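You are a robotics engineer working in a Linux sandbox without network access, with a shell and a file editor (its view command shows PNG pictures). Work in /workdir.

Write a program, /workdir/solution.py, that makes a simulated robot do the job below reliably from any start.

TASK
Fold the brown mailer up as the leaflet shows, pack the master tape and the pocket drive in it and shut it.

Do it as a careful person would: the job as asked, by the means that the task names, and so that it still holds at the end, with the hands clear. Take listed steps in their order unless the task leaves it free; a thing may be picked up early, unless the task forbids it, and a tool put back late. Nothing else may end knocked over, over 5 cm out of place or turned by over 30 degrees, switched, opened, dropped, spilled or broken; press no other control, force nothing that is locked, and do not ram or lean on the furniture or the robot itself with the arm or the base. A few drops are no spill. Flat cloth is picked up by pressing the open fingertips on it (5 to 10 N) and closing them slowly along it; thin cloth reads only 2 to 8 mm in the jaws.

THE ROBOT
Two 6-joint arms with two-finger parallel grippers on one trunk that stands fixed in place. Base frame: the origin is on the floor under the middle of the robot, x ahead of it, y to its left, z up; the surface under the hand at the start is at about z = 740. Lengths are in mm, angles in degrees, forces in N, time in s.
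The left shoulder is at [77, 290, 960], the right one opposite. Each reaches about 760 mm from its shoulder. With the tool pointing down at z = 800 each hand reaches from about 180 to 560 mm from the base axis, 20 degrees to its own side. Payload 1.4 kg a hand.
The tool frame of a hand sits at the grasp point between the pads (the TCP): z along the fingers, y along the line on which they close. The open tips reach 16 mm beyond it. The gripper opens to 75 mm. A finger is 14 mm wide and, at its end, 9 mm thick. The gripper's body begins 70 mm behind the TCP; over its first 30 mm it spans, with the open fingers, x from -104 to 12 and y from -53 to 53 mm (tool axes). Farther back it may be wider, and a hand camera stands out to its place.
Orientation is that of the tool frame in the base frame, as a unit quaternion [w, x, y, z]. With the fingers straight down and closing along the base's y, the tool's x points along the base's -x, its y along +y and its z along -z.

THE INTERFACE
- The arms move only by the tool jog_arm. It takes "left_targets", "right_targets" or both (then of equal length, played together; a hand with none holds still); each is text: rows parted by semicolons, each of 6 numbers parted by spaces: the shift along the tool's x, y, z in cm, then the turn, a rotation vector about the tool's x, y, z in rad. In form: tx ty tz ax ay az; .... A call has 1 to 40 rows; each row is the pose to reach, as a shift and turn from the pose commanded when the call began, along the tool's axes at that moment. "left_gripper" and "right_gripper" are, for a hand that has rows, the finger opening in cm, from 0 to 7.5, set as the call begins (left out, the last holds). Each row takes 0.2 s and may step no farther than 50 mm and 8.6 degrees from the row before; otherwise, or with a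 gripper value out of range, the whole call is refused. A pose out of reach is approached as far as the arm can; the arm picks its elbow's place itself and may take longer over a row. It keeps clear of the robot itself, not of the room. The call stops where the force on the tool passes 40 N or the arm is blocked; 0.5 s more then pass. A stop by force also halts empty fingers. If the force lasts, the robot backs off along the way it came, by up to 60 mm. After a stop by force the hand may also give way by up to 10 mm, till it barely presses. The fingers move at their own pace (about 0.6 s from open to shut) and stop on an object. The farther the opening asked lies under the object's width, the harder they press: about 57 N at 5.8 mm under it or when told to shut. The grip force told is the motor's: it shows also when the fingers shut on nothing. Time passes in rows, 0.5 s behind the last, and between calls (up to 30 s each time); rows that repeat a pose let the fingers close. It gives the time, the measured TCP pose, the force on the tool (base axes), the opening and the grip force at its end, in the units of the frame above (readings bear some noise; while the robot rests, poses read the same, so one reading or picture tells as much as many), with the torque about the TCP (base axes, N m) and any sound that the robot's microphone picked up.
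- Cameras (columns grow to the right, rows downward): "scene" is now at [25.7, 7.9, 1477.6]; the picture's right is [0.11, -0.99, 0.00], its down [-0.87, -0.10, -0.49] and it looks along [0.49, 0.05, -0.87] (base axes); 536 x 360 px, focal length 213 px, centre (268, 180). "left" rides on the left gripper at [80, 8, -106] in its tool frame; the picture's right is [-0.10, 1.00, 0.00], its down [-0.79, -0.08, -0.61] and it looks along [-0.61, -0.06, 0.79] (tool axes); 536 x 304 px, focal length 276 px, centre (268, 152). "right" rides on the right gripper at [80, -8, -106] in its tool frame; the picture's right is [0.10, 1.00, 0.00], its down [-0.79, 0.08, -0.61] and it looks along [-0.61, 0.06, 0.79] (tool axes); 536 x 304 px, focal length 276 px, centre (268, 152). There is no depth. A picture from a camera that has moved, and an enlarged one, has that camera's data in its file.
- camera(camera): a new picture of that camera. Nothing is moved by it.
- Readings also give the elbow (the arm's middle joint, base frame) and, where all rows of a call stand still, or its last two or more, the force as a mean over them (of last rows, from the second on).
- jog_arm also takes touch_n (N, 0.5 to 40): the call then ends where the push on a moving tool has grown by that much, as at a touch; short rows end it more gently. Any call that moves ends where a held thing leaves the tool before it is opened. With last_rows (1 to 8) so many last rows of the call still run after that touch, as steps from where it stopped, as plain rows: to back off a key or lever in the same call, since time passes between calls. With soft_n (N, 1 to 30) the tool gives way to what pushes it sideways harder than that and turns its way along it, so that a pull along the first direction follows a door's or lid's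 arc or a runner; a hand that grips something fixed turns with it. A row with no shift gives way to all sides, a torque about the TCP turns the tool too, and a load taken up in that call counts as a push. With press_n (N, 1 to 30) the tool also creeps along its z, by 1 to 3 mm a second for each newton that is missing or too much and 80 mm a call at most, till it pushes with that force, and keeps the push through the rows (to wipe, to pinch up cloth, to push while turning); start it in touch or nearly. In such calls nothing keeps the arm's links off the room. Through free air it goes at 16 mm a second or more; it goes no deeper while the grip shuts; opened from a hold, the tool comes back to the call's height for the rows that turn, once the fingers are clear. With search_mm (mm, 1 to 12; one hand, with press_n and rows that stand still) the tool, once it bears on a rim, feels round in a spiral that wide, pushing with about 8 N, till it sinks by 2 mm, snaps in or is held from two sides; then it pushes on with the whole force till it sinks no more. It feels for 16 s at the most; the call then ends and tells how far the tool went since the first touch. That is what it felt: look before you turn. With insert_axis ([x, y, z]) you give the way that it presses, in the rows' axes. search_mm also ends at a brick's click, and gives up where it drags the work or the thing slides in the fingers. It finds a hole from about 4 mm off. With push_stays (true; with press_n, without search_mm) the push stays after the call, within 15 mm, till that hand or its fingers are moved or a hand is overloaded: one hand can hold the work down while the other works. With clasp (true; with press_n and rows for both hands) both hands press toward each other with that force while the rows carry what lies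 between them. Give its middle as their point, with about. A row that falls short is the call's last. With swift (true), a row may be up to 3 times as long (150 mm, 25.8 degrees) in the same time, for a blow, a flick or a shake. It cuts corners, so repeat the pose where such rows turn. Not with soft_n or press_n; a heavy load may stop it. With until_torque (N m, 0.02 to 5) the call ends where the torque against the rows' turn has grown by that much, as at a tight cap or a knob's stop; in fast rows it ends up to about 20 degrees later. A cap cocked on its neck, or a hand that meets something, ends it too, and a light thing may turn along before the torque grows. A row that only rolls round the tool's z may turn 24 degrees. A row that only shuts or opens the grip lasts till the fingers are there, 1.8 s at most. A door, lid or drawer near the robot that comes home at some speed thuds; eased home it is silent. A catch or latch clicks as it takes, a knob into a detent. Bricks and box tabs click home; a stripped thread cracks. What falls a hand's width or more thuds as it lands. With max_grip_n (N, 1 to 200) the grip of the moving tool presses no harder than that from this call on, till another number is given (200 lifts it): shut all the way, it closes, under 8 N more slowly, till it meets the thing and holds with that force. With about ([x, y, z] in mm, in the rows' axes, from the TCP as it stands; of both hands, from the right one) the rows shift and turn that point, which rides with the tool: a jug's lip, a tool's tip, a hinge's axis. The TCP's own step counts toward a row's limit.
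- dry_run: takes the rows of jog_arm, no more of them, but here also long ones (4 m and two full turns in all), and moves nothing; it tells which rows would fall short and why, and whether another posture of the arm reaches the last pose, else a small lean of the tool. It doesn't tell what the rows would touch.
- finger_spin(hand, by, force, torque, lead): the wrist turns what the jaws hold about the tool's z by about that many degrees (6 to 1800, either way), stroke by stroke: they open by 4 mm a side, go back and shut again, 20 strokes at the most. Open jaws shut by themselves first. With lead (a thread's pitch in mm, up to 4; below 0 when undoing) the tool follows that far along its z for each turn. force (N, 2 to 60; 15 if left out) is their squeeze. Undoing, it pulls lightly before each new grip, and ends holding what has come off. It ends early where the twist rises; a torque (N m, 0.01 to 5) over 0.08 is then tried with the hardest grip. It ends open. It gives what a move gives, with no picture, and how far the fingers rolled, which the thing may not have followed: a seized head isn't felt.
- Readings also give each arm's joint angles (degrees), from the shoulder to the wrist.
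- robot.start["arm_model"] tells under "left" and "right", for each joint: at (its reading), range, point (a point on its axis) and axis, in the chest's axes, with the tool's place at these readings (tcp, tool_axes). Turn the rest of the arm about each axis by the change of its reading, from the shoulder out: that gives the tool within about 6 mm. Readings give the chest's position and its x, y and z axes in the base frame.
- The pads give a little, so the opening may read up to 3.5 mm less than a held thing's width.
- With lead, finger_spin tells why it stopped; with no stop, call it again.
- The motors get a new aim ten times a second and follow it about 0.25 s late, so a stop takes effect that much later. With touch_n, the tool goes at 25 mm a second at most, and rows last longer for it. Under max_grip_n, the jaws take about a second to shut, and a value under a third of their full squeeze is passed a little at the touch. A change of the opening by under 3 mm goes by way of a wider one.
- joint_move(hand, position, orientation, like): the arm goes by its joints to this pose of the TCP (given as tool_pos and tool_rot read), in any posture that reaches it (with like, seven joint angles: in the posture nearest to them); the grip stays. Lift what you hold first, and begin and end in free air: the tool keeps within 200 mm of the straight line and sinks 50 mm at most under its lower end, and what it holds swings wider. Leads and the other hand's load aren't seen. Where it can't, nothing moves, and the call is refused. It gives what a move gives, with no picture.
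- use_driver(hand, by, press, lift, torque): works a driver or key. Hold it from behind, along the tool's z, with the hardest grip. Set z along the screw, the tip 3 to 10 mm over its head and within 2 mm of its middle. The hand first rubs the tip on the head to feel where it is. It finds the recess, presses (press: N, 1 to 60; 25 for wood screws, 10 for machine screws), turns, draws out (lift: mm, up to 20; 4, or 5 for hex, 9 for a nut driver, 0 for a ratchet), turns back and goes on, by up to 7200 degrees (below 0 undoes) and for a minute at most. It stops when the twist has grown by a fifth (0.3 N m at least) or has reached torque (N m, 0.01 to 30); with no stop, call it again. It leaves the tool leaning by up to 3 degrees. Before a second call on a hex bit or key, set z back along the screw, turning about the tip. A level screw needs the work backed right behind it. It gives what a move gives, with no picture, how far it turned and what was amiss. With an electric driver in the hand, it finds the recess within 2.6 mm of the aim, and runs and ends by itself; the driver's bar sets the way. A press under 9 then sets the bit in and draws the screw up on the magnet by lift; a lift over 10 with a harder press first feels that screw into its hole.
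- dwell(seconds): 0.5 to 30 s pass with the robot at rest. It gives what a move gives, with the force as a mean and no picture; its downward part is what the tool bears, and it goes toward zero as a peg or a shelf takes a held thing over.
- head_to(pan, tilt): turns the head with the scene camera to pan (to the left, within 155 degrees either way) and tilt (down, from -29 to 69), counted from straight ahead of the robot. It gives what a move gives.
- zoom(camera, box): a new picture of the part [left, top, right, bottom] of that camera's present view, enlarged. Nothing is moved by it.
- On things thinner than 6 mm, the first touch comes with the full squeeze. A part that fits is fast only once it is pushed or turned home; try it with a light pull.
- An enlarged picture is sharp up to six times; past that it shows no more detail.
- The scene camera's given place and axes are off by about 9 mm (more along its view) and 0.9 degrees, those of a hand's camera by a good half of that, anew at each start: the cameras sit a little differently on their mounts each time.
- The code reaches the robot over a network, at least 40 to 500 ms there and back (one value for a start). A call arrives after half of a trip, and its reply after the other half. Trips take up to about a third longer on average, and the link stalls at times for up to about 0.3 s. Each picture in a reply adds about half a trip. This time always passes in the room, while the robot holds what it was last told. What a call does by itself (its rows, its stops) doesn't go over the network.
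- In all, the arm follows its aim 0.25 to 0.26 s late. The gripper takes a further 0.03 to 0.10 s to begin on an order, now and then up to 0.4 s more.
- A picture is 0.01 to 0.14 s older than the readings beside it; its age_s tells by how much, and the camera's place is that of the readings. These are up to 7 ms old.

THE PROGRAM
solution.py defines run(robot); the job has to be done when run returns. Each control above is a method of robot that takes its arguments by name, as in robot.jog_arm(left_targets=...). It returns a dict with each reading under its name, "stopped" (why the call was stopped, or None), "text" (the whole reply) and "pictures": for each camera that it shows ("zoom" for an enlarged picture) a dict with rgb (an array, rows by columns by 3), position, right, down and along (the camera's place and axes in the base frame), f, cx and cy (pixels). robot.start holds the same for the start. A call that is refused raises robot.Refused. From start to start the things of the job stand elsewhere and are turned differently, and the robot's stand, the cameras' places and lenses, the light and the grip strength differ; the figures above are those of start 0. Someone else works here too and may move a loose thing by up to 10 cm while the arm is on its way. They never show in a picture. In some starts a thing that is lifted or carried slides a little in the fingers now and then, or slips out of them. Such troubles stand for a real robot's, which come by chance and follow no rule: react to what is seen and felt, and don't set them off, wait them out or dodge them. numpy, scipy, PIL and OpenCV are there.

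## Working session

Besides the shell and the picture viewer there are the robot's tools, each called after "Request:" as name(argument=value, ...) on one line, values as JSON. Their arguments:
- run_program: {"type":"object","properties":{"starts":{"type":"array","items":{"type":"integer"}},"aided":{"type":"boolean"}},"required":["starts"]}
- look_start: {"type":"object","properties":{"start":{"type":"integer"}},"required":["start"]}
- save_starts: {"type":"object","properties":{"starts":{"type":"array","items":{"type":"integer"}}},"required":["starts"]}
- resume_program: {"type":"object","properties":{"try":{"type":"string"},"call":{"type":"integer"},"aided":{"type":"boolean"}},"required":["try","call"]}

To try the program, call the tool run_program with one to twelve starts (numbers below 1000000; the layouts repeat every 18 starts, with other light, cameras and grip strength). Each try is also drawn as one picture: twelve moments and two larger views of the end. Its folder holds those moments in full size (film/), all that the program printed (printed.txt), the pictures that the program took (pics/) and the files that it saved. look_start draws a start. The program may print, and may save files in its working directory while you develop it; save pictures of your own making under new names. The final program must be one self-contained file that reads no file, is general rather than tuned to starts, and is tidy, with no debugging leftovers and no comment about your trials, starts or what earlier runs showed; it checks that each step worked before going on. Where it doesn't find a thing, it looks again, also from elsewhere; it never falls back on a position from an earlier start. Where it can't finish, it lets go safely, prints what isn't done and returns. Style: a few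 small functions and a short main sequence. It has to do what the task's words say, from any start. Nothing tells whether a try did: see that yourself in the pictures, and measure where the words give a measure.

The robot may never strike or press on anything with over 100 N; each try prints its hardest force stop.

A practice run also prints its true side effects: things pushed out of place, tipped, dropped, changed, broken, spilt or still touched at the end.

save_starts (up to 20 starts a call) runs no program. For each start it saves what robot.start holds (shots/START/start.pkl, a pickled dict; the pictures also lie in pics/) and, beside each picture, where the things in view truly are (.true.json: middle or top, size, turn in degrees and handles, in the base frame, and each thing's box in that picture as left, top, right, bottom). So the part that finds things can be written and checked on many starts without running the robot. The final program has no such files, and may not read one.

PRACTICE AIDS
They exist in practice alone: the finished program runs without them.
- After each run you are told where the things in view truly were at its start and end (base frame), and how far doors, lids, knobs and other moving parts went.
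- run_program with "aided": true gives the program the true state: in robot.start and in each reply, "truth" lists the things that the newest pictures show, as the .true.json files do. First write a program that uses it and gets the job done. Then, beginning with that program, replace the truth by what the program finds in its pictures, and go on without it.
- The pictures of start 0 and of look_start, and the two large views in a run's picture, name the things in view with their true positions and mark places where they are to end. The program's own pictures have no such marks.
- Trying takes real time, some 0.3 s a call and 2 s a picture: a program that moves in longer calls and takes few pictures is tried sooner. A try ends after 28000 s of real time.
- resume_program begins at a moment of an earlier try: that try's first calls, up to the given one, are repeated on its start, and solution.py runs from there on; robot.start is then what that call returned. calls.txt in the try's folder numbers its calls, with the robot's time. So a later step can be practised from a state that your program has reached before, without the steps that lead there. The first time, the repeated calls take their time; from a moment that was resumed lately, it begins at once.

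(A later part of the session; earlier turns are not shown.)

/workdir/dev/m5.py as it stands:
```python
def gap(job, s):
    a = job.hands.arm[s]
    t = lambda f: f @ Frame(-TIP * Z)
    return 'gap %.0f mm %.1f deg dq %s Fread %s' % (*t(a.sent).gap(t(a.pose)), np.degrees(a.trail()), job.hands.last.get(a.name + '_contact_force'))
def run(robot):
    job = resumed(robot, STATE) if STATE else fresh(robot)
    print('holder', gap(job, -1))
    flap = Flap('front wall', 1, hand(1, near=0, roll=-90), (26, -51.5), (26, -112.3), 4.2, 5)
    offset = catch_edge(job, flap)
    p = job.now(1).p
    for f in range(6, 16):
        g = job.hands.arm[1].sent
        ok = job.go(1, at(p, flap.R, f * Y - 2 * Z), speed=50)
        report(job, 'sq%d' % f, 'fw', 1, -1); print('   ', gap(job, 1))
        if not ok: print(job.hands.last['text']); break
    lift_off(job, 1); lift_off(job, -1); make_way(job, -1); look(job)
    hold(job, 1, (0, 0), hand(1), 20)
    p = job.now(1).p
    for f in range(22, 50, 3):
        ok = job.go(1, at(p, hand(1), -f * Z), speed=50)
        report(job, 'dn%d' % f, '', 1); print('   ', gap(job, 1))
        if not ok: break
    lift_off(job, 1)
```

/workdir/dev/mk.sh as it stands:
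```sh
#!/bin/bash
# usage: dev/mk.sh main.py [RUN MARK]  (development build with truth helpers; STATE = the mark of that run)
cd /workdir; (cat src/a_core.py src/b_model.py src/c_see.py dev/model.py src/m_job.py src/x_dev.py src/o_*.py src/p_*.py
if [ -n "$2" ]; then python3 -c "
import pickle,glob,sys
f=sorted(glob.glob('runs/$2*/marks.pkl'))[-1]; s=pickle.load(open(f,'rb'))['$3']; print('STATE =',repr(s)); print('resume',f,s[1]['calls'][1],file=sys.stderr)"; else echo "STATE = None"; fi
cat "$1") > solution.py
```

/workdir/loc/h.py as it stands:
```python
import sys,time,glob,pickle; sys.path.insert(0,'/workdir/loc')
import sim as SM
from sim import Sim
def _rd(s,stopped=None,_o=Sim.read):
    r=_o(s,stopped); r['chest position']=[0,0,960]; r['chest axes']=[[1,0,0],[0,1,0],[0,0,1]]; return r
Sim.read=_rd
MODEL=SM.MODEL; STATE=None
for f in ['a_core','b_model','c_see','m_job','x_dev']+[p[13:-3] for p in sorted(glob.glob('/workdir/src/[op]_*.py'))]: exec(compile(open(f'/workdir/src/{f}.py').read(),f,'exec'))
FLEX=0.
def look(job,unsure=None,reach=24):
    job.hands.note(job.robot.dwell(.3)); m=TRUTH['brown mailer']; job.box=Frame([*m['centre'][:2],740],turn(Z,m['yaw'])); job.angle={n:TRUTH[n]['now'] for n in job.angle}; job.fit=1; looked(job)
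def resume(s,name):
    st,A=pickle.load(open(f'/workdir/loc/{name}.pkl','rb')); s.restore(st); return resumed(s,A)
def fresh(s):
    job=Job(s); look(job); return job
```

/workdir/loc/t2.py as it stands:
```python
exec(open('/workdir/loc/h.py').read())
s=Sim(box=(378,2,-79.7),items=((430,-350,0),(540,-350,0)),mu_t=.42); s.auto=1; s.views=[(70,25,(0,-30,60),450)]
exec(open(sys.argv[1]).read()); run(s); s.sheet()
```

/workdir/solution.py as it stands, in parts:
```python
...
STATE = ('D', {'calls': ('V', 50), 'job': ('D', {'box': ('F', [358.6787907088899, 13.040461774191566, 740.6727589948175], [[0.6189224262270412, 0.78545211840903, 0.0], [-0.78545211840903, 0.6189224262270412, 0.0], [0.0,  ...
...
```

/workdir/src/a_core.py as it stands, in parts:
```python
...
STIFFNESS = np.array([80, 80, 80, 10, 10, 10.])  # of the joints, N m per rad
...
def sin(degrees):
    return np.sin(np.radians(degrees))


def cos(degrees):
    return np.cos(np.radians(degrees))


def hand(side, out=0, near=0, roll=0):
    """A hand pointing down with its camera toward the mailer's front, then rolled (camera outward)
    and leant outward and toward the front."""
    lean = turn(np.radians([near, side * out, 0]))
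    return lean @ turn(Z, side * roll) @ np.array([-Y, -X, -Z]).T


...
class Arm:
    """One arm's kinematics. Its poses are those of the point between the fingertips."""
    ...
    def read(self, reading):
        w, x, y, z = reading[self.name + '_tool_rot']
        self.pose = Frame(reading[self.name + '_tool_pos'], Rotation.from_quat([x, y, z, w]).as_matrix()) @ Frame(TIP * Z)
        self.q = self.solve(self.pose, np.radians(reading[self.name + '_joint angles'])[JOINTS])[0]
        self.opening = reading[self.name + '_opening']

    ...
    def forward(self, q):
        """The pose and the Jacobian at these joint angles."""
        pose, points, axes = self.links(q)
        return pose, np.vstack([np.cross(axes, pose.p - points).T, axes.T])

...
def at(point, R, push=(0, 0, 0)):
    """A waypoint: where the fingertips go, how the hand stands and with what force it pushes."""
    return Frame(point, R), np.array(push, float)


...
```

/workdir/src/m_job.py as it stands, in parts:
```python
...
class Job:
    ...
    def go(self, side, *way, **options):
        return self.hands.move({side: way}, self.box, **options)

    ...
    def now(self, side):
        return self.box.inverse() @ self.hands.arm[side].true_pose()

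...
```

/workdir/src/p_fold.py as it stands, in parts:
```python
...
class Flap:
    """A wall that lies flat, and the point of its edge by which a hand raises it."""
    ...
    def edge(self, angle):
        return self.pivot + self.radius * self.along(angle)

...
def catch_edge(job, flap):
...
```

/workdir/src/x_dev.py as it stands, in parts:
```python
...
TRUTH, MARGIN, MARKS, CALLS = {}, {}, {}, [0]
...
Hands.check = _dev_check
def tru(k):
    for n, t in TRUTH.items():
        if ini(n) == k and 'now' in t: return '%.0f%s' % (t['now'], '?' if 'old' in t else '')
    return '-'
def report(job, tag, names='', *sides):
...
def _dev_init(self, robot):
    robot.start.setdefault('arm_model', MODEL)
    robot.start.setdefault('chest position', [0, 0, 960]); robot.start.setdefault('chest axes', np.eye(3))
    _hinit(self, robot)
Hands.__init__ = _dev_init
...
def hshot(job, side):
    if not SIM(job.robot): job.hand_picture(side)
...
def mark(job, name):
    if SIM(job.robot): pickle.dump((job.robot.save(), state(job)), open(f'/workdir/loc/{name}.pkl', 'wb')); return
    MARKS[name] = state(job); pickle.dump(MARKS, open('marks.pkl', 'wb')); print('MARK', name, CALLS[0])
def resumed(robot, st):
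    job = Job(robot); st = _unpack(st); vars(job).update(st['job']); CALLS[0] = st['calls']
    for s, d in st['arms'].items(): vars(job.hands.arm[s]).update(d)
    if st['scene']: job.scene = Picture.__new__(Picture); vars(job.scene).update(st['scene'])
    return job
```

Request:
resume_program(try="024_start12", call=50, aided=true)

```text
start 12: the program crashed; ended at 103 s after 0 calls; force stops 0; side effects: mailer is still touched; picture: runs/025_start12/film.png
truly, at the start (base frame, mm): brown mailer middle [378.0, 2.0, 741.0], turned -80.0 degrees; master tape middle [363.0, -278.0, 748.0], turned -73.0 degrees; brown mailer inside top [382.0, 3.0, 743.0], turned -80.0 degrees; pocket drive middle [552.0, -222.0, 748.0], turned 9.0 degrees; brown mailer left outer wall middle [358.0, 114.0, 741.0], turned to -0.0 degrees (shut 90.0, open 0.0); brown mailer left front ear middle [280.0, 89.0, 741.0], turned to -0.0 degrees (shut 90.0, open 0.0); brown mailer left wall top middle [352.0, 148.0, 741.0], turned to -0.0 degrees (shut 90.0, open 0.0); brown mailer left inner wall middle [346.0, 180.0, 741.0], turned to -0.0 degrees (shut 90.0, open 0.0); brown mailer front wall middle [298.0, -12.0, 741.0], turned to 0.0 degrees (shut 90.0, open 0.0); brown mailer left back ear middle [439.0, 117.0, 741.0], turned to 0.0 degrees (shut 90.0, open 0.0); brown mailer back wall middle [459.0, 17.0, 741.0], turned to -0.0 degrees (shut 90.0, open 0.0); brown mailer right inner wall middle [410.0, -176.0, 741.0], turned to -0.0 degrees (shut 90.0, open 0.0); brown mailer right front ear middle [317.0, -113.0, 741.0], turned to -0.0 degrees (shut 90.0, open 0.0); brown mailer right wall top middle [404.0, -143.0, 741.0], turned to -0.0 degrees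 (shut 90.0, open 0.0); brown mailer right outer wall middle [398.0, -110.0, 741.0], turned to -0.0 degrees (shut 90.0, open 0.0); brown mailer left lid wing middle [521.0, 124.0, 741.0], turned to 0.0 degrees (shut 90.0, open 0.0)
truly, at the end (base frame, mm): brown mailer middle [365.0, 12.0, 741.0], turned -53.0 degrees; master tape middle [363.0, -278.0, 748.0], turned -73.0 degrees; brown mailer inside top [368.0, 14.0, 743.0], turned -53.0 degrees; pocket drive middle [552.0, -222.0, 748.0], turned 9.0 degrees; brown mailer back wall middle [430.0, 62.0, 741.0], turned to 0.0 degrees (shut 90.0, open 0.0); brown mailer left back ear middle [366.0, 142.0, 742.0], turned to 0.4 degrees (shut 90.0, open 0.0); brown mailer right back ear middle [491.0, -20.0, 742.0], turned to 0.3 degrees (shut 90.0, open 0.0); brown mailer front wall middle [300.0, -38.0, 742.0], turned to 0.1 degrees (shut 90.0, open 0.0); brown mailer left outer wall middle [295.0, 102.0, 741.0], turned to 0.0 degrees (shut 90.0, open 0.0); brown mailer right outer wall middle [434.0, -79.0, 742.0], turned to 0.2 degrees (shut 90.0, open 0.0); brown mailer lid middle [494.0, 111.0, 742.0], turned to 0.0 degrees (shut 90.0, open 0.0); brown mailer left wall top middle [275.0, 129.0, 742.0], turned to -0.0 degrees (shut 90.0, open 0.0); brown mailer right wall top middle [455.0, -105.0, 742.0], turned to -0.0 degrees (shut 90.0, open 0.0); brown mailer left front ear middle [239.0, 44.0, 742.0], turned to 0.0 degrees (shut 90.0, open 0.0); brown mailer right front ear middle [363.0, -118.0, 742.0], turned to 0.1 degrees (shut 90.0, open 0.0); brown mailer left lid wing middle [436.0, 186.0, 742.0], turned to 0.4 degrees (shut 90.0, open 0.0)
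truly, parts that move: brown mailer left outer wall turns from 90 (shut) to 0 (open) degrees: -0 at the start, -0 to 0.1 on the way, 0 at the end; brown mailer left front ear turns from 90 (shut) to 0 (open) degrees: -0 at the start, -0 to -0 on the way, 0 at the end; brown mailer left wall top turns from 90 (shut) to 0 (open) degrees: -0 at the start, -0 to -0 on the way, -0 at the end; brown mailer left inner wall turns from 90 (shut) to 0 (open) degrees: -0 at the start, -0 to -0 on the way, -0 at the end; brown mailer front wall turns from 90 (shut) to 0 (open) degrees: 0 at the start, 0 to 0.1 on the way, 0.1 at the end; brown mailer left back ear turns from 90 (shut) to 0 (open) degrees: 0 at the start, 0 to 0.4 on the way, 0.4 at the end; brown mailer back wall turns from 90 (shut) to 0 (open) degrees: -0 at the start, -0 to -0 on the way, 0 at the end; brown mailer right inner wall turns from 90 (shut) to 0 (open) degrees: -0 at the start, -0 to -0 on the way, -0 at the end
Traceback (most recent call last):
  File "solution.py", line 875, in run
    print('holder', gap(job, -1))
                    ~~~^^^^^^^^^
  File "solution.py", line 872, in gap
    return 'gap %.0f mm %.1f deg dq %s Fread %s' % (*t(a.sent).gap(t(a.pose)), np.degrees(a.trail()), job.hands.last.get(a.name + '_contact_force'))
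                                                                                                      ^^^^^^^^^^^^^^
AttributeError: 'Hands' object has no attribute 'last'
```

```bash
cd /workdir && sed -i 's/    _hinit(self, robot)/    _hinit(self, robot); self.last = robot.start/' src/x_dev.py && dev/mk.sh dev/m5.py 024 held
```

```text
resume runs/024_start12/marks.pkl 50
```

Request:
resume_program(try="024_start12", call=50, aided=true)

```text
start 12: the program ran to its end; ended at 145 s after 26 calls; force stops 0; side effects: none; picture: runs/026_start12/film.png
truly, at the start (base frame, mm): brown mailer middle [378.0, 2.0, 741.0], turned -80.0 degrees; master tape middle [363.0, -278.0, 748.0], turned -73.0 degrees; brown mailer inside top [382.0, 3.0, 743.0], turned -80.0 degrees; pocket drive middle [552.0, -222.0, 748.0], turned 9.0 degrees; brown mailer left outer wall middle [358.0, 114.0, 741.0], turned to -0.0 degrees (shut 90.0, open 0.0); brown mailer left front ear middle [280.0, 89.0, 741.0], turned to -0.0 degrees (shut 90.0, open 0.0); brown mailer left wall top middle [352.0, 148.0, 741.0], turned to -0.0 degrees (shut 90.0, open 0.0); brown mailer left inner wall middle [346.0, 180.0, 741.0], turned to -0.0 degrees (shut 90.0, open 0.0); brown mailer front wall middle [298.0, -12.0, 741.0], turned to 0.0 degrees (shut 90.0, open 0.0); brown mailer left back ear middle [439.0, 117.0, 741.0], turned to 0.0 degrees (shut 90.0, open 0.0); brown mailer back wall middle [459.0, 17.0, 741.0], turned to -0.0 degrees (shut 90.0, open 0.0); brown mailer right inner wall middle [410.0, -176.0, 741.0], turned to -0.0 degrees (shut 90.0, open 0.0); brown mailer right front ear middle [317.0, -113.0, 741.0], turned to -0.0 degrees (shut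 90.0, open 0.0); brown mailer right wall top middle [404.0, -143.0, 741.0], turned to -0.0 degrees (shut 90.0, open 0.0); brown mailer right outer wall middle [398.0, -110.0, 741.0], turned to -0.0 degrees (shut 90.0, open 0.0); brown mailer left lid wing middle [521.0, 124.0, 741.0], turned to 0.0 degrees (shut 90.0, open 0.0)
truly, at the end (base frame, mm): brown mailer middle [365.0, 12.0, 741.0], turned -52.0 degrees; master tape middle [363.0, -278.0, 748.0], turned -73.0 degrees; brown mailer inside top [368.0, 15.0, 743.0], turned -52.0 degrees; brown mailer back wall middle [429.0, 63.0, 742.0], turned to 0.0 degrees (shut 90.0, open 0.0); brown mailer right back ear middle [491.0, -18.0, 742.0], turned to 0.3 degrees (shut 90.0, open 0.0); brown mailer left back ear middle [364.0, 143.0, 742.0], turned to 0.4 degrees (shut 90.0, open 0.0); brown mailer lid middle [492.0, 113.0, 742.0], turned to -0.0 degrees (shut 90.0, open 0.0); brown mailer right outer wall middle [435.0, -77.0, 742.0], turned to 0.1 degrees (shut 90.0, open 0.0); brown mailer left outer wall middle [294.0, 102.0, 742.0], turned to 0.0 degrees (shut 90.0, open 0.0); brown mailer front wall middle [300.0, -38.0, 742.0], turned to 0.0 degrees (shut 90.0, open 0.0); brown mailer right lid wing middle [551.0, 39.0, 742.0], turned to 0.2 degrees (shut 90.0, open 0.0); brown mailer right wall top middle [456.0, -104.0, 742.0], turned to -0.0 degrees (shut 90.0, open 0.0); brown mailer left lid wing middle [434.0, 187.0, 742.0], turned to 0.3 degrees (shut 90.0, open 0.0); brown mailer left wall top middle [273.0, 128.0, 742.0], turned to -0.0 degrees (shut 90.0, open 0.0); brown mailer right front ear middle [365.0, -118.0, 742.0], turned to 0.1 degrees (shut 90.0, open 0.0); brown mailer left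 front ear middle [238.0, 43.0, 742.0], turned to 0.0 degrees (shut 90.0, open 0.0)
truly, parts that move: brown mailer left outer wall turns from 90 (shut) to 0 (open) degrees: -0 at the start, -0 to -0 on the way, 0 at the end; brown mailer left front ear turns from 90 (shut) to 0 (open) degrees: -0 at the start, -0 to -0 on the way, 0 at the end; brown mailer left wall top turns from 90 (shut) to 0 (open) degrees: -0 at the start, -0 to -0 on the way, -0 at the end; brown mailer left inner wall turns from 90 (shut) to 0 (open) degrees: -0 at the start, -0 to -0 on the way, -0 at the end; brown mailer front wall turns from 90 (shut) to 0 (open) degrees: 0 at the start, 0 to 0.1 on the way, 0 at the end; brown mailer left back ear turns from 90 (shut) to 0 (open) degrees: 0 at the start, 0 to 0.4 on the way, 0.4 at the end; brown mailer back wall turns from 90 (shut) to 0 (open) degrees: -0 at the start, -0 to -0 on the way, 0 at the end; brown mailer right inner wall turns from 90 (shut) to 0 (open) degrees: -0 at the start, -0 to -0 on the way, -0 at the end
 17.9 15.7] F [  1.9   0.7 -28.2] op 0.2
    gap 0 mm 0.0 deg dq [0. 0. 0. 0. 0. 0.] Fread [-0.3, -0.7, 2.6]
time_s: 119.6
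left_tool_pos: [384.0, 19.7, 761.8]
left_tool_rot: [-0.101, 0.417, 0.863, -0.269]
left_contact_force: [-0.9, 0.1, 1.5]
left_wrist_torque: [-0.01, 0.1, 0.06]
left_opening: 0.2
left_grasp_force: 36.6
left_joint angles: [31.0, 67.2, 0.0, 56.6, 66.1, 57.9, -23.5]
left_elbow: [287.6, 165.4, 1060.2]
right_tool_pos: [275.2, -97.5, 756.1]
right_tool_rot: [-0.024, 0.44, 0.897, -0.037]
right_contact_force: [-0.3, -0.7, 2.6]
right_wrist_torque: [-0.07, 0.0, 0.01]
right_opening: 0.1
right_grasp_force: 35.0
right_joint angles: [34.5, 30.3, 0.0, 123.3, 31.4, 89.7, 86.7]
right_elbow: [189.6, -211.1, 1188.3]
right joints allow a turn about the tool's z of: [20.0, -220.0]
chest position: [0.0, -0.0, 960.0]
chest axes: [[1.0, 0.0, 0.0001], [0.0, 1.0, 0.0], [-0.0001, 0.0, 1.0]]
head pan, tilt: [-0.1, 62.0]
stops so far: 1
stopped in row 1 (right hand): the arm was blocked (hand on something outside); the commanded pose is now the measured one
look      #65 fit 0.92 box [359.3  13.6 740.7] -51.5 err [-5.7  1.6] 0.5 tilt 0 
dn22      #69 t=136 box [365  13 741] -52/0  R [ 5.8 31.5  4.5] F [ -0.1  -0.  -22.4] op 0.1
    gap 73 mm 4.2 deg dq [ 0.1  5.7  5.8 -7.4  0.5 -0.9] Fread [-6.4, -3.5, 18.9]
dn25      #70 t=137 box [365  13 741] -52/0  R [ 5.5 31.3  4.7] F [ -0.    0.4 -25.9] op 0.1
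    gap 83 mm 4.2 deg dq [ 0.2  5.5  8.5 -9.9  1.  -0.6] Fread [-6.3, -3.8, 20.6]
dn28      #71 t=138 box [365  13 741] -52/0  R [ 5.8 31.3  4.9] F [ -0.    0.1 -28.8] op 0.1
    gap 94 mm 5.1 deg dq [  0.3   6.8   8.3 -10.2   1.3  -0.5] Fread [-3.6, -2.5, 23.1]
dn31      #72 t=139 box [365  13 741] -52/0  R [ 5.7 31.3  5.2] F [ -0.1  -0.1 -31.8] op 0.1
    gap 104 mm 5.8 deg dq [  0.3   8.    8.4 -10.7   1.3  -0.6] Fread [-1.1, -0.1, 26.7]
dn34      #73 t=140 box [365  13 741] -52/0  R [ 5.5 31.2  5.4] F [ -0.1   0.1 -35.2] op 0.1
    gap 114 mm 6.0 deg dq [  0.3   8.   10.7 -12.9   1.6  -0.5] Fread [-4.8, -2.8, 29.5]
dn37      #74 t=141 box [365  13 741] -52/0  R [ 6.  30.3  4.1] F [ -0.1  -0.3 -37.7] op 0.1
    gap 123 mm 6.6 deg dq [  0.4   9.2  10.4 -13.2   1.7  -0.4] Fread [-3.4, -1.5, 30.6]
STOPPED stopped in row 1 (right hand): the arm was blocked (hand on something outside); the commanded pose is now the measured one
dn40      #75 t=143 box [364  12 741] -52/0  R [ 4.7 18.9  3.8] F [0. 0. 0.] op 0.1
    gap 0 mm 0.0 deg dq [0. 0. 0. 0. 0. 0.] Fread [1.4, 1.5, 2.6]
```

```bash
cd /workdir && head -32 runs/026_start12/printed.txt | cut -c1-220
```

```text
holder gap 91 mm 12.9 deg dq [ -0.3   6.9   2.3 -13.6  10.8  -4.2] Fread [4.2, -3.6, 23.6]
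down      #52 t=109 box [365  12 741] -53/0 fw=0 R [  26.4 -125.    -1.5] F [-0.  -0.1 -0.6] op 0.1
touch     #54 t=111 box [365  12 741] -53/0 fw=-0 R [  27.6 -119.2   -1.9] F [ 0.2  4.5 -1.8] op 0.1
sq6       #55 t=112 box [365  12 741] -53/0 fw=-0 R [  27.6 -119.    -1.9] F [ 0.2  5.6 -1.6] op 0.1 L [ 1.5 22.9  1.7] F [  1.6   1.1 -24.9] op 0.2
    gap 54 mm 10.7 deg dq [ 0.  -0.3 -2.2 -8.1  0.3  1.4] Fread [-7.3, -5.2, 3.0]
sq7       #56 t=113 box [365  12 741] -53/0 fw=0 R [  27.6 -119.1   -1.8] F [ 0.2  6.8 -1.9] op 0.1 L [ 1.4 23.   1.7] F [  1.6   1.1 -24.9] op 0.2
    gap 63 mm 12.9 deg dq [  0.   -0.6  -2.2 -10.    0.3   2. ] Fread [-5.7, -3.9, 1.2]
sq8       #57 t=114 box [365  12 741] -52/0 fw=-0 R [  27.5 -119.2   -2. ] F [ 0.4  7.9 -1.9] op 0.1 L [ 1.5 23.   1.7] F [  1.6   1.1 -24.9] op 0.2
    gap 73 mm 15.0 deg dq [  0.1  -0.9  -2.4 -11.5   0.5   2.4] Fread [-9.7, -6.2, 2.6]
sq9       #58 t=116 box [365  12 741] -52/0 fw=-0 R [  27.6 -119.3   -1.7] F [ 0.4  8.9 -2.1] op 0.1 L [ 1.5 23.   1.7] F [  1.6   1.1 -24.9] op 0.2
    gap 83 mm 16.9 deg dq [  0.1  -1.   -2.8 -13.    0.5   2.4] Fread [-7.9, -4.7, 1.6]
sq10      #59 t=117 box [365  12 741] -52/0 fw=-0 R [  27.6 -119.3   -1.9] F [ 0.4  9.9 -1.9] op 0.1 L [ 1.5 23.3  1.6] F [  1.6   1.1 -24.9] op 0.2
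    gap 93 mm 18.8 deg dq [  0.1  -1.1  -3.2 -14.4   0.4   2.7] Fread [-8.6, -7.5, 3.1]
sq11      #60 t=118 box [365  12 741] -52/0 fw=-0 R [  27.6 -118.9   -2. ] F [ 0.4 10.8 -1.8] op 0.1 L [ 1.5 23.4  1.6] F [  1.7   1.1 -24.9] op 0.2
    gap 102 mm 20.8 deg dq [  0.1  -1.3  -3.5 -15.8   0.3   2.9] Fread [-8.4, -7.3, 2.3]
STOPPED stopped in row 1 (right hand): the arm was blocked (hand on something outside); the commanded pose is now the measured one
sq12      #61 t=120 box [365  12 742] -52/0 fw=-0 R [  27.5 -137.1   -1.7] F [0. 0. 0.] op 0.1 L [ 1.  17.9 15.7] F [  1.9   0.7 -28.2] op 0.2
    gap 0 mm 0.0 deg dq [0. 0. 0. 0. 0. 0.] Fread [-0.3, -0.7, 2.6]
time_s: 119.6
left_tool_pos: [384.0, 19.7, 761.8]
left_tool_rot: [-0.101, 0.417, 0.863, -0.269]
left_contact_force: [-0.9, 0.1, 1.5]
left_wrist_torque: [-0.01, 0.1, 0.06]
left_opening: 0.2
left_grasp_force: 36.6
left_joint angles: [31.0, 67.2, 0.0, 56.6, 66.1, 57.9, -23.5]
left_elbow: [287.6, 165.4, 1060.2]
right_tool_pos: [275.2, -97.5, 756.1]
right_tool_rot: [-0.024, 0.44, 0.897, -0.037]
right_contact_force: [-0.3, -0.7, 2.6]
right_wrist_torque: [-0.07, 0.0, 0.01]
right_opening: 0.1
```

```bash
cd /workdir
python3 - <<'EOF'
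import re
s=open('/workdir/src/x_dev.py').read()
s=s.replace("""def tru(k):""","""_loaded = Arm.loaded
def _dev_loaded(self, pose, push, q):
    out = _loaded(self, pose, push, q); t = np.degrees(self.forward(out[1])[1][:3].T @ push / 1000 / STIFFNESS)
    if np.abs(t).max() > 13.5: MARGIN['trail ' + self.name] = max(MARGIN.get('trail ' + self.name, 0), round(np.abs(t).max(), 1))
    return out
Arm.loaded = _dev_loaded
def tru(k):""")
open('/workdir/src/x_dev.py','w').write(s)
EOF
cat > dev/m6.py <<'EOF'
def run(robot):
    job = resumed(robot, STATE) if STATE else resume(robot, 'held')
    p = job.now(-1)
    job.go(-1, at(p.p, p.R, (0, -5, -23)))
    flap = Flap('front wall', 1, hand(1, near=0, roll=-90), (26, -51.5), (26, -112.3), 4.2, 6.5)
    offset = catch_edge(job, flap)
    def way(angles, N=7.5):
        return [at(flap.edge(a) + offset, flap.R, N * Y + Z * np.clip((4.4 * min(1, a / 8) - N * sin(a)) / cos(a), -1, 9)) for a in angles]
    job.go(1, *way((3, 10, 20, 30)), speed=50); report(job, 'lift', 'fw', 1, -1); hshot(job, 1)
    for a in (38, 45, 52):
        job.go(1, *way((a,), 7.5 - (a - 30) / 12), speed=50); report(job, 'lift%d' % a, 'fw', 1, -1)
    hshot(job, 1)
    job.go(1, at(job.now(1).p - 8 * Y, flap.R), at(flap.edge(10) - 25 * Y + 10 * Z, flap.R), speed=80); report(job, 'back', 'fw', 1, -1)
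    mark(job, 'one')
EOF
python3 loc/t2.py dev/m6.py; dev/mk.sh dev/m6.py 024 held
```

```text
down      #55 t=94 box [356  13 742] -51/0 fw=-0 R [  26.9 -124.4    1.2] F [-0.5  0.4 -3.3] op -0.0
touch     #57 t=96 box [356  13 742] -51/0 fw=-0 R [  27.3 -120.5    1.2] F [ 0.3  6.5 -2.5] op -0.0
lift      #58 t=98 box [356  13 742] -51/0 fw=26 R [  27.4 -114.4   27.8] F [0.9 7.1 3.4] op -0.0 L [ 0.1 24.4  7.5] F [ -0.   -4.8 -22.8] op -0.0
lift38    #59 t=98 box [356  13 742] -51/0 fw=33 R [  27.5 -110.5   34.7] F [0.8 6.6 2.7] op -0.0 L [ 0.1 24.3  7.5] F [ -0.   -4.8 -22.8] op -0.0
lift45    #60 t=99 box [356  13 742] -51/0 fw=39 R [  27.5 -106.2   40.5] F [0.7 6.1 2.1] op -0.0 L [ 0.2 24.2  7.5] F [ -0.   -4.8 -22.8] op -0.0
lift52    #61 t=100 box [356  13 742] -51/0 fw=48 R [ 27.6 -99.7  47.1] F [0.5 5.6 0.9] op -0.0 L [ 0.2 24.1  7.5] F [ -0.   -4.8 -22.8] op -0.0
back      #62 t=102 box [356  13 742] -51/0 fw=16 R [  25.9 -136.1   21.8] F [ 0.3  0.2 -0.1] op -0.0 L [ 0.2 24.   7.5] F [ -0.   -4.8 -22.8] op -0.0
resume runs/024_start12/marks.pkl 50
```

Request:
resume_program(try="024_start12", call=50, aided=true)

```text
start 12: the program ran to its end; ended at 122 s after 12 calls; force stops 0; side effects: mailer is still touched; picture: runs/027_start12/film.png
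truly, at the start (base frame, mm): brown mailer middle [378.0, 2.0, 741.0], turned -80.0 degrees; master tape middle [363.0, -278.0, 748.0], turned -73.0 degrees; brown mailer inside top [382.0, 3.0, 743.0], turned -80.0 degrees; pocket drive middle [552.0, -222.0, 748.0], turned 9.0 degrees; brown mailer left outer wall middle [358.0, 114.0, 741.0], turned to -0.0 degrees (shut 90.0, open 0.0); brown mailer left front ear middle [280.0, 89.0, 741.0], turned to -0.0 degrees (shut 90.0, open 0.0); brown mailer left wall top middle [352.0, 148.0, 741.0], turned to -0.0 degrees (shut 90.0, open 0.0); brown mailer left inner wall middle [346.0, 180.0, 741.0], turned to -0.0 degrees (shut 90.0, open 0.0); brown mailer front wall middle [298.0, -12.0, 741.0], turned to 0.0 degrees (shut 90.0, open 0.0); brown mailer left back ear middle [439.0, 117.0, 741.0], turned to 0.0 degrees (shut 90.0, open 0.0); brown mailer back wall middle [459.0, 17.0, 741.0], turned to -0.0 degrees (shut 90.0, open 0.0); brown mailer right inner wall middle [410.0, -176.0, 741.0], turned to -0.0 degrees (shut 90.0, open 0.0); brown mailer right front ear middle [317.0, -113.0, 741.0], turned to -0.0 degrees (shut 90.0, open 0.0); brown mailer right wall top middle [404.0, -143.0, 741.0], turned to -0.0 degrees (shut 90.0, open 0.0); brown mailer right outer wall middle [398.0, -110.0, 741.0], turned to -0.0 degrees (shut 90.0, open 0.0); brown mailer left lid wing middle [521.0, 124.0, 741.0], turned to 0.0 degrees (shut 90.0, open 0.0)
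truly, at the end (base frame, mm): brown mailer middle [365.0, 12.0, 741.0], turned -53.0 degrees; master tape middle [363.0, -278.0, 748.0], turned -73.0 degrees; brown mailer inside top [368.0, 14.0, 743.0], turned -53.0 degrees; brown mailer back wall middle [430.0, 62.0, 741.0], turned to 0.0 degrees (shut 90.0, open 0.0); brown mailer front wall middle [300.0, -38.0, 741.0], turned to -0.0 degrees (shut 90.0, open 0.0); brown mailer right outer wall middle [434.0, -79.0, 742.0], turned to 0.2 degrees (shut 90.0, open 0.0); brown mailer right front ear middle [363.0, -118.0, 742.0], turned to 0.1 degrees (shut 90.0, open 0.0); brown mailer left back ear middle [366.0, 142.0, 742.0], turned to 0.4 degrees (shut 90.0, open 0.0); brown mailer right back ear middle [491.0, -20.0, 742.0], turned to 0.3 degrees (shut 90.0, open 0.0); brown mailer left outer wall middle [295.0, 102.0, 742.0], turned to 0.0 degrees (shut 90.0, open 0.0); brown mailer lid middle [494.0, 111.0, 742.0], turned to 0.0 degrees (shut 90.0, open 0.0); brown mailer right inner wall middle [475.0, -132.0, 742.0], turned to -0.0 degrees (shut 90.0, open 0.0); brown mailer left wall top middle [275.0, 129.0, 742.0], turned to -0.0 degrees (shut 90.0, open 0.0); brown mailer left front ear middle [238.0, 44.0, 742.0], turned to 0.0 degrees (shut 90.0, open 0.0); brown mailer left lid wing middle [436.0, 186.0, 742.0], turned to 0.4 degrees (shut 90.0, open 0.0); brown mailer right lid wing middle [551.0, 36.0, 742.0], turned to 0.2 degrees (shut 90.0, open 0.0)
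truly, parts that move: brown mailer left outer wall turns from 90 (shut) to 0 (open) degrees: -0 at the start, -0 to -0 on the way, 0 at the end; brown mailer left front ear turns from 90 (shut) to 0 (open) degrees: -0 at the start, -0 to -0 on the way, 0 at the end; brown mailer left wall top turns from 90 (shut) to 0 (open) degrees: -0 at the start, -0 to -0 on the way, -0 at the end; brown mailer left inner wall turns from 90 (shut) to 0 (open) degrees: -0 at the start, -0 to -0 on the way, -0 at the end; brown mailer front wall turns from 90 (shut) to 0 (open) degrees: 0 at the start, 0 to 0.1 on the way, -0 at the end; brown mailer left back ear turns from 90 (shut) to 0 (open) degrees: 0 at the start, 0 to 0.4 on the way, 0.4 at the end; brown mailer back wall turns from 90 (shut) to 0 (open) degrees: -0 at the start, -0 to -0 on the way, 0 at the end; brown mailer right inner wall turns from 90 (shut) to 0 (open) degrees: -0 at the start, -0 to -0 on the way, -0 at the end
down      #53 t=110 box [365  12 741] -53/0 fw=0 R [  26.5 -126.7   -0.7] F [-0.3 -0.1 -1.2] op 0.1
touch     #55 t=114 box [365  12 741] -53/0 fw=-0 R [35.9  2.6 27.9] F [ 0.1 -0.1  0.1] op 0.1
lift      #56 t=116 box [365  12 741] -53/0 fw=-0 R [36.7  7.2 29.5] F [ 3.  -9.9 18.2] op 0.1 L [ 3.2 19.8  2.3] F [  1.5  -3.8 -23. ] op 0.2
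lift38    #58 t=117 box [365  12 741] -53/0 fw=-0 R [36.7  5.5 29.7] F [  3.3 -11.1  20. ] op 0.1 L [ 3.2 19.8  2.3] F [  1.5  -3.8 -23. ] op 0.2
lift45    #59 t=119 box [365  12 741] -53/0 fw=-0 R [36.7  5.5 29.7] F [  3.7 -13.   21.6] op 0.1 L [ 3.2 19.8  2.3] F [  1.5  -3.8 -23. ] op 0.2
lift52    #60 t=120 box [365  12 741] -53/0 fw=-0 R [36.7  5.3 29.6] F [  4.1 -14.7  23.2] op 0.1 L [ 3.2 19.7  2.2] F [  1.5  -3.8 -23. ] op 0.2
back      #62 t=122 box [365  12 741] -53/0 fw=-0 R [37.  -6.7 12. ] F [ 3.  -7.5 17. ] op 0.1 L [ 3.2 19.7  2.2] F [  1.5  -3.8 -23. ] op 0.2
MARK one 62
```

```bash
cd /workdir && for f in e6 e7 e8 e9; do echo "== $f"; cat dev/$f.py; done; for r in 012 013 015 016 017 018; do echo == $r; head -20 runs/${r}_start7/printed.txt | cut -c1-200; done
```

```text
== e6
def run(robot):
    b=Bot(robot)
    B=rot(Z,np.radians(4.4)); o=np.array([436,99,740.])
    W=lambda x,y,z: o+B@[x,y,z]
    RR=frame(B@[0,0,-1],-X)
    T=lambda y,z,R=RR: tip(W(-45,y,z),R,5)
    b.cmd['right']=T(-83,24)
    b.cam('scene')
    def rep(tag):
        p,R=b.pose('right'); print(tag,'finger',B.T@(p+R@[0,5,16]-o),'lag',B.T@(b.cmd['right'][0]-p),b.last['right_contact_force'],angles(b)[:60])
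    for y,z in ((-83,34),(-80,44),(-72,50),(-60,50)):
        b.go('right',[T(y,z)],step=6); rep((y,z))
    hzoom(b,'right',b.pose('right')[0],1.5)
    b.go('right',[T(-105,55),T(-125,45)]); rep('away')
    b.note(robot.dwell(seconds=2)); rep('away')
    b.zoom_at(W(0,-60,0),105)
== e7
def run(robot):
    b=Bot(robot)
    B=rot(Z,np.radians(4.4)); o=np.array([436,99,740.])
    W=lambda x,y,z: o+B@[x,y,z]
    RL=frame(B@[0,-0.9,-1],-X)
    RR=frame(B@[0,0,-1],-X)
    T=lambda y,z,R=RR: tip(W(-45,y,z),R,7)
    P=tip(W(-45,-15,4),RL)
    b.jgo('left',*tip(W(-45,-15,50),RL),0); b.go('left',[tip(W(-45,-15,10),RL),P,P,load(b,'left',P,[0,0,-22])],step=15); st(b,'left'); print(force(b,'left'))
    b.jgo('right',*T(-128,30),0)
    b.go('right',[T(-128,-2),T(-128,-2),T(-112,-2),load(b,'right',T(-108,2),B@[0,7,-1])],step=15); b.cam('scene')
    def rep(tag):
        p,R=b.pose('right'); F=B.T@force(b,'right'); th=np.radians(b.truth['front wall']['now']+b.truth['brown mailer']['tilt'])
        print(tag,'finger',B.T@(p+R@[0,7,16]-o),'F',F,'M %.0f'%(61*(F[1]*np.sin(th)+F[2]*np.cos(th))),'L',B.T@force(b,'left'),angles(b)[:62])
    rep(0)
    def at(a,Ft=4,Fr=7):
        r=np.radians(a); e=np.array([0,-np.cos(r),np.sin(r)]); n=np.array([0,np.sin(r),np.cos(r)])
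        c=np.array([0,-49,1.5])+e*59
        return load(b,'right',T(c[1],c[2]),B@(n*Ft-e*Fr))
    for a,Ft in ((3,2),(8,4),(15,4),(25,4),(35,4),(50,4),(65,4),(80,4),(90,4)):
        b.go('right',[at(a,Ft,7 if a<60 else 3)],step=8); rep(a)
        if a in (35,65,90): hzoom(b,'right',b.pose('right')[0],1.5)
    for Ft in (2,0): b.go('right',[at(80,Ft,1)],step=8); rep(Ft)
    b.go('right',[T(-125,50)],step=15); rep('away')
    b.note(robot.dwell(seconds=3)); rep('away')
    b.zoom_at(W(0,-60,0),105)
== e8
def run(robot):
    b=Bot(robot)
    B=rot(Z,np.radians(4.4)); o=np.array([436,99,740.])
    W=lambda x,y,z: o+B@[x,y,z]
    RL=frame(B@[0,-0.9,-1],-X)
    RR=frame(B@[0,0.3,-1],-X)
    T=lambda y,z,R=RR: tip(W(-45,y,z),R,0)
    b.cmd['left']=load(b,'left',tip(W(-45,-15,4),RL),[0,0,-22])
    P=tip(W(-45,30,4),RL)
    b.go('left',[tip(W(-45,-15,4),RL),tip(W(-45,-15,15),RL),tip(W(-45,30,15),RL),P,P,load(b,'left',P,[0,0,-22])],step=30)
    def rep(tag):
        p,R=b.pose('right'); F=B.T@force(b,'right'); th=np.radians(b.truth['front wall']['now']+b.truth['brown mailer']['tilt'])
        f=B.T@(p+R@[0,0,16]-o)
        print(tag,'finger',f,'F',F,'M %.0f'%(F[1]*(f[2]-3)-F[2]*(f[1]+49)),angles(b)[:62])
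    def at(a,Ft=4):
        r=np.radians(a); e=np.array([0,-np.cos(r),np.sin(r)]); n=np.array([0,np.sin(r),np.cos(r)])
        c=np.array([0,-49,3])+e*46-n*7
        return load(b,'right',T(c[1],c[2]),B@(n*Ft))
    b.go('right',[T(-115,30),at(45,0)]); b.cam('scene')
    for a in (60,75,90): b.go('right',[at(a,(a-45)/12)],step=12); rep(a)
    for a in (110,130,150,172):
        b.go('right',[at(a-15),at(a)],step=12); rep(a)
        b.go('right',[at(a-20,2)],step=12); rep('half')
        b.go('right',[at(x,0) for x in np.linspace(a-30,a/2-5,4)],step=20); rep('back')
        if a<170: b.go('right',[at(x,2) for x in np.linspace(a/2+10,a-10,4)],step=20)
    b.note(robot.dwell(seconds=10)); rep('later')
    b.zoom_at(W(0,-60,0),105)
== e9
def run(robot):
    b=Bot(robot)
    B=rot(Z,np.radians(4.4)); o=np.array([436,97,740.])
    W=lambda x,y,z: o+B@[x,y,z]
    RL=frame(B@[0,-0.9,-1],-X)
    b.cmd['left']=load(b,'left',tip(W(-45,32,4),RL),[0,0,-22])
    RR=frame(B@[0,0.15,-1],-X)
    def rep(tag):
        p,R=b.pose('right'); F=B.T@force(b,'right')
        f=B.T@(p+R@[0,0,16]-o)
        print(tag,'finger',f,'F',F,angles(b)[:80])
    b.go('right',[tip(W(-45,-110,45),RR)]); rep('free')
    def at(a,Ft=2):
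        r=np.radians(a); e=np.array([-np.cos(r),np.sin(r),0]); n=np.array([np.sin(r),np.cos(r),0])
        c=np.array([-79,-56,25])+e*32-n*8
        return load(b,'right',tip(W(*c),RR),B@(n*Ft))
    b.go('right',[tip(W(-115,-100,25),RR)]); b.cam('scene')
    for a in (-10,20,50,90):
        b.go('right',[at(a-15),at(a)],step=12); rep(a)
    b.zoom_at(W(0,-60,0),125)
    b.go('right',[at(60,0),at(30,0),at(0,0)],step=20); rep('back')
    b.go('right',[at(30,0),at(60),at(90),at(120)],step=20); rep(120)
    b.go('right',[at(140)],step=20); rep(140)
    b.zoom_at(W(0,-60,0),125)
    b.go('right',[at(110,0),at(80,0),at(50,0),at(20,0)],step=20); rep('back')
== 012
(-83, 34) finger [ -43.7 -108.8   22.5] lag [-1.4 24.5 11.1] [2.0, -2.9, -4.2] t=21 box [436.0, 99.0, 744.0] 4.0 tilt 3 | bw=2.7 fw=9.5 lbe
(-80, 44) finger [ -43.8 -106.7   31.7] lag [-1.4 25.4 11.9] [-1.9, -6.4, -2.3] t=22 box [436.0, 99.0, 746.0] 4.0 tilt 5 | bw=5.1 fw=11.9 lb
(-72, 50) finger [ -44.  -103.7   43.5] lag [-1.2 30.   6.1] [-7.9, -11.6, -1.1] t=23 box [436.0, 99.0, 749.0] 4.0 tilt 8 | bw=8.2 fw=15.5 lb
(-60, 50) finger [ -44.5 -102.    44.3] lag [-0.9 39.9  5.2] [-7.2, -14.7, -0.7] t=24 box [436.0, 99.0, 749.0] 4.0 tilt 8 | bw=8.1 fw=16.5 lb
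away finger [ -44.9 -126.5   41.8] lag [-0.1  1.2  3.1] [3.3, 2.6, -0.7] t=26 box [437.0, 99.0, 741.0] 4.0 tilt 0 | bw=0.0 fw=1.2 lbe
away finger [ -45.1 -126.5   41.7] lag [0.1 1.3 3.2] [2.0, 1.5, 0.9] t=29 box [437.0, 98.0, 741.0] 4.0 tilt 0 | bw=0.0 fw=1.2 lbe
== 013
 left tip [417.7  57.9 744.6] cmd-meas [ -9.9  12.2 -47.9] F [-2.9, 5.0, 17.5] op 0.0 []
0 finger [ -43.8 -100.1    4.4] lag [-1.4 19.1 -8.7] [-7.1, -9.5, 4.6] t=11 box [445.0, 84.0, 741.0] 5.0 tilt 0 | bw=0.1 fw=0.0 lbe
0 finger [-45.2 -87.   13.6] lag [0.1 4.7 4.8] [-0.6, -1.2, -0.5] t=13 box [445.0, 84.0, 741.0] 5.0 tilt 0 | bw=0.1 fw=0.0 lbe
10 finger [-44.6 -83.5  18.3] lag [-0.4  3.6  5.8] [-0.3, 0.2, -0.7] t=14 box [445.0, 84.0, 741.0] 5.0 tilt 0 | bw=0.1 fw=0.0 lbe
20 finger [-43.6 -79.4  25.8] lag [-1.4  2.9  3.6] [0.7, -0.2, -0.2] t=15 box [445.0, 84.0, 741.0] 5.0 tilt 0 | bw=0.1 fw=0.0 lbe
30 finger [-43.6 -74.3  32.9] lag [-1.3  2.2  1.5] [-1.0, -1.1, -1.4] t=16 box [445.0, 84.0, 741.0] 5.0 tilt 0 | bw=0.1 fw=0.0 lbe
45 finger [-41.5 -65.4  42. ] lag [-3.4  1.4 -1.6] [-3.1, -2.0, 1.0] t=18 box [445.0, 84.0, 741.0] 5.0 tilt 0 | bw=0.1 fw=0.0 lbe
60 finger [-42.4 -55.9  45.9] lag [-2.5  1.7 -1.5] [-3.2, -2.9, 0.0] t=19 box [445.0, 84.0, 741.0] 5.0 tilt 0 | bw=0.1 fw=0.0 lbe
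75 finger [-42.8 -44.6  47.7] lag [-2.1  1.3 -1.9] [-3.5, -2.8, -0.5] t=20 box [445.0, 84.0, 741.0] 5.0 tilt 0 | bw=0.1 fw=0.0 lbe
90 finger [-43.8 -34.3  46. ] lag [-1.1  2.1 -1.5] [-8.6, -8.3, -0.3] t=22 box [445.0, 84.0, 741.0] 5.0 tilt 0 | bw=0.1 fw=0.0 lbe
away finger [ -45.7 -126.4   42.6] lag [0.7 1.2 2.3] [2.8, 2.3, -0.9] t=24 box [445.0, 84.0, 741.0] 5.0 tilt 0 | bw=0.1 fw=0.0 lbe
away finger [ -45.8 -126.5   42.4] lag [0.8 1.3 2.5] [1.3, 2.1, -0.2] t=27 box [445.0, 84.0, 741.0] 5.0 tilt 0 | bw=0.1 fw=0.0 lbe
== 015
 left tip [392.1  83.3 741.5] cmd-meas [-36.3  46.8 -64.6] F [1.0, -0.3, 22.7] op 0.0 []
[ -0.1  -0.7 -21.5]
0 finger [ -44.  -106.4    2.3] F [-0.1  6.3 -0.8] M -50 L [ -0.1  -1.1 -21.8] t=13 box [436.0, 98.0, 741.0] 4.0 tilt 0 | bw=0.0 fw=0.0 lbe=0
3 finger [ -43.5 -106.     5.6] F [0.1 6.5 1.4] M 102 L [ -0.1  -1.1 -21.8] t=14 box [436.0, 99.0, 741.0] 4.0 tilt 0 | bw=0.0 fw=2.5 lbe=0
8 finger [ -43.7 -105.3   10.2] F [0.2 7.  2.8] M 219 L [ -0.1  -1.1 -21.8] t=15 box [436.0, 99.0, 741.0] 4.0 tilt 0 | bw=0.0 fw=6.8 lbe=0
15 finger [ -43.5 -104.7   14.6] F [-0.1  7.2  2.9] M 257 L [ -0.1  -1.1 -21.8] t=16 box [436.0, 99.0, 741.0] 4.0 tilt 0 | bw=0.0 fw=10.7 lbe=
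25 finger [ -43.9 -103.5   20.9] F [-0.1  7.8  2.5] M 288 L [ -0.1  -1.1 -21.9] t=17 box [436.0, 99.0, 741.0] 4.0 tilt 0 | bw=0.0 fw=17.2 lbe=
35 finger [ -44.  -100.1   28.5] F [-0.   8.   1.4] M 284 L [ -0.1  -1.1 -21.9] t=18 box [436.0, 99.0, 741.0] 4.0 tilt 0 | bw=0.0 fw=25.3 lbe=
50 finger [-44.4 -91.4  42.9] F [-0.3  8.2 -1.7] M 253 L [ -0.1  -1.1 -21.9] t=19 box [436.0, 99.0, 741.0] 4.0 tilt 0 | bw=0.0 fw=41.7 lbe=
65 finger [-44.1 -77.3  56.1] F [-0.2  5.8 -1.6] M 259 L [ -0.1  -1.2 -21.9] t=20 box [436.0, 99.0, 741.0] 4.0 tilt 0 | bw=0.0 fw=60.6 lbe=
80 finger [-44.  -58.1  63.3] F [-0.4  4.7 -3.3] M 248 L [ -0.1  -1.1 -21.9] t=22 box [436.0, 99.0, 741.0] 4.0 tilt 0 | bw=0.0 fw=79.6 lbe=
90 finger [-44.2 -43.5  64.8] F [-0.6  3.2 -3.6] M 209 L [ -0.1  -1.1 -21.9] t=23 box [436.0, 99.0, 741.0] 4.0 tilt 0 | bw=0.0 fw=93.5 lbe=
2 finger [-42.5 -52.1  64.6] F [-0.   1.4 -1.9] M -3 L [ -0.1  -1.1 -21.9] t=24 box [436.0, 99.0, 741.0] 4.0 tilt 0 | bw=0.0 fw=51.8 lbe=
0 finger [-45.3 -58.3  58.4] F [ 0.2  0.  -0.7] M -26 L [ -0.1  -1.1 -21.9] t=25 box [436.0, 99.0, 741.0] 4.0 tilt 0 | bw=0.0 fw=46.8 lbe=
away finger [ -46.3 -123.8   48.2] F [0.6 0.1 0.3] M 17 L [ -0.2  -1.1 -21.9] t=27 box [436.0, 99.0, 741.0] 4.0 tilt 0 | bw=0.0 fw=46.8 lbe=
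away finger [ -46.4 -123.9   48.1] F [0.6 0.1 0.4] M 19 L [ -0.2  -1.  -21.9] t=31 box [436.0, 99.0, 741.0] 4.0 tilt 0 | bw=0.0 fw=46.8 lbe=
== 016
60 finger [-42.2 -79.2  44.2] F [-0.2  1.7 -1.2] M 35 t=33 box [436.0, 97.0, 741.0] 4.0 tilt 0 | bw=0.0 fw=66.1 lbe=
75 finger [-42.4 -66.7  49.6] F [-0.6  2.1 -0.2] M 92 t=34 box [436.0, 97.0, 742.0] 4.0 tilt 0 | bw=0.1 fw=78.9 lbe=
90 finger [-42.3 -53.5  50.7] F [-0.4  3.1 -0. ] M 147 t=35 box [436.0, 97.0, 742.0] 4.0 tilt 0 | bw=0.2 fw=93.9 lbe=
110 finger [-42.6 -41.2  48.7] F [-0.4  3.9 -1.4] M 191 t=36 box [436.0, 97.0, 741.0] 4.0 tilt 0 | bw=0.2 fw=108.5 lbe
half finger [-42.3 -54.6  51.2] F [-0.4  1.8 -0.3] M 83 t=38 box [436.0, 97.0, 741.0] 4.0 tilt 0 | bw=0.2 fw=93.5 lbe=
back finger [-45.5 -85.7  32.5] F [-0.2  0.1  0.4] M 16 t=39 box [436.0, 97.0, 741.0] 4.0 tilt 0 | bw=0.2 fw=59.8 lbe=
130 finger [-45.4 -28.4  42. ] F [-0.2  3.5 -2.6] M 191 t=42 box [436.0, 97.0, 741.0] 4.0 tilt 0 | bw=0.2 fw=125.0 lbe
half finger [-44.8 -40.8  48.3] F [-0.1  1.8 -0.6] M 88 t=44 box [436.0, 97.0, 741.0] 4.0 tilt 0 | bw=0.2 fw=109.9 lbe
back finger [-44.6 -79.1  38.8] F [ 0.2  0.3 -0.1] M 6 t=45 box [436.0, 97.0, 741.0] 4.0 tilt 0 | bw=0.2 fw=67.9 lbe=
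150 finger [-44.4 -21.6  35.3] F [-0.   3.9 -5.5] M 274 t=48 box [436.0, 97.0, 741.0] 4.0 tilt 0 | bw=0.2 fw=135.6 lbe
half finger [-44.1 -27.7  40.3] F [-0.2  1.5 -0.8] M 72 t=50 box [436.0, 97.0, 741.0] 4.0 tilt 0 | bw=0.2 fw=128.1 lbe
back finger [-43.8 -71.7  43.7] F [ 0.1  0.3 -0.2] M 8 t=51 box [436.0, 97.0, 741.0] 4.0 tilt 0 | bw=0.2 fw=75.7 lbe=
172 finger [-45.6 -18.   31.7] F [  0.3   4.7 -10.1] M 450 t=54 box [436.0, 97.0, 741.0] 4.0 tilt 0 | bw=0.2 fw=140.8 lbe
half finger [-45.  -18.6  34. ] F [ 0.3  2.6 -3.7] M 192 t=56 box [436.0, 97.0, 741.0] 4.0 tilt 0 | bw=0.2 fw=140.1 lbe
back finger [-45.6 -63.5  44.8] F [-0.  -0.4  0.8] M -3 t=57 box [436.0, 97.0, 741.0] 4.0 tilt 0 | bw=0.2 fw=83.6 lbe=
later finger [-44.9 -64.5  44.4] F [-0.1 -0.3  0.8] M 0 t=68 box [436.0, 97.0, 741.0] 4.0 tilt 0 | bw=0.2 fw=83.3 lbe=
== 017
free finger [ -44.2 -108.2   48.2] F [ 0.3 -0.  -1.2] t=58 box [436.0, 97.0, 741.0] 4.0 tilt 0 | bw=0.2 fw=79.0 lbe=0.1 lfe=-0.9 liw=-
-10 finger [-107.4  -59.5   34.4] F [-0.2  1.  -2.7] t=61 box [436.0, 97.0, 741.0] 4.0 tilt 0 | bw=0.2 fw=81.4 lbe=0.1 lfe=4.3 liw=-0
20 finger [-107.2  -47.5   34. ] F [ 0.3  1.7 -2.8] t=62 box [436.0, 97.0, 741.0] 4.0 tilt 0 | bw=0.2 fw=97.2 lbe=0.1 lfe=9.4 liw=-0
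50 finger [-107.   -43.7   33.7] F [ 1.7  2.9 -3.9] t=63 box [436.0, 97.0, 741.0] 4.0 tilt 0 | bw=0.2 fw=101.4 lbe=0.1 lfe=11.5 liw=
90 finger [-103.   -46.    35.2] F [ 3.2  3.6 -5.2] t=65 box [436.0, 97.0, 742.0] 4.0 tilt 0 | bw=0.2 fw=102.2 lbe=0.1 lfe=11.3 liw=
back finger [-111.2  -64.3   26.5] F [-0.1  0.1 -0.6] t=66 box [436.0, 97.0, 741.0] 4.0 tilt 0 | bw=0.2 fw=86.6 lbe=0.1 lfe=1.6 liw=-0
120 finger [-86.  -49.5  29.6] F [ 3.3  3.2 -3.7] t=68 box [436.0, 98.0, 742.0] 4.0 tilt 0 | bw=0.1 fw=104.3 lbe=0.1 lfe=9.0 liw=-
140 finger [-71.3 -51.   29.4] F [ 2.1  2.1 -3.1] t=69 box [436.0, 98.0, 741.0] 4.0 tilt 0 | bw=0.1 fw=104.5 lbe=0.1 lfe=1.3 liw=-
back finger [-109.2  -54.9   26.3] F [-0.4  0.7 -0.7] t=71 box [436.0, 98.0, 741.0] 4.0 tilt 0 | bw=0.1 fw=94.1 lbe=0.1 lfe=2.9 liw=-0
== 018
ik err 37.94511843693955 [  2.5  55.7 137.7 -88.    2.4  85.3]
 right tip [330.4 -38.8 835.9] cmd-meas [-0.3 -1.1 -1.9] F [0.2, -0.1, 0.2] op 0.0 []
 left tip [326.9 104.4 844.8] cmd-meas [ 0.7 -0.2 -1.5] F [0.4, 0.7, 1.3] op 0.0 []
left hand would fall short: row 1, 2, 3, 4, 5, 6, 7, 8, 9, 10, 11, 12, 13, 14, 15, 16, 17, 18, 19, 20, 21, 22, 23, 24, 25, 26, 27, 28, 29, 30 (row 1: joint 4 at its end (1 is at the shoulder); short b
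['stopped', 'text', 'left hand would fall short', 'truth', 'pictures']
left hand would fall short: row 1 (row 1: joint 4 at its end (1 is at the shoulder); short by 122.0 mm and 2.0 degrees; no clear posture reaches the last pose from here; it does with the tool turned b
```

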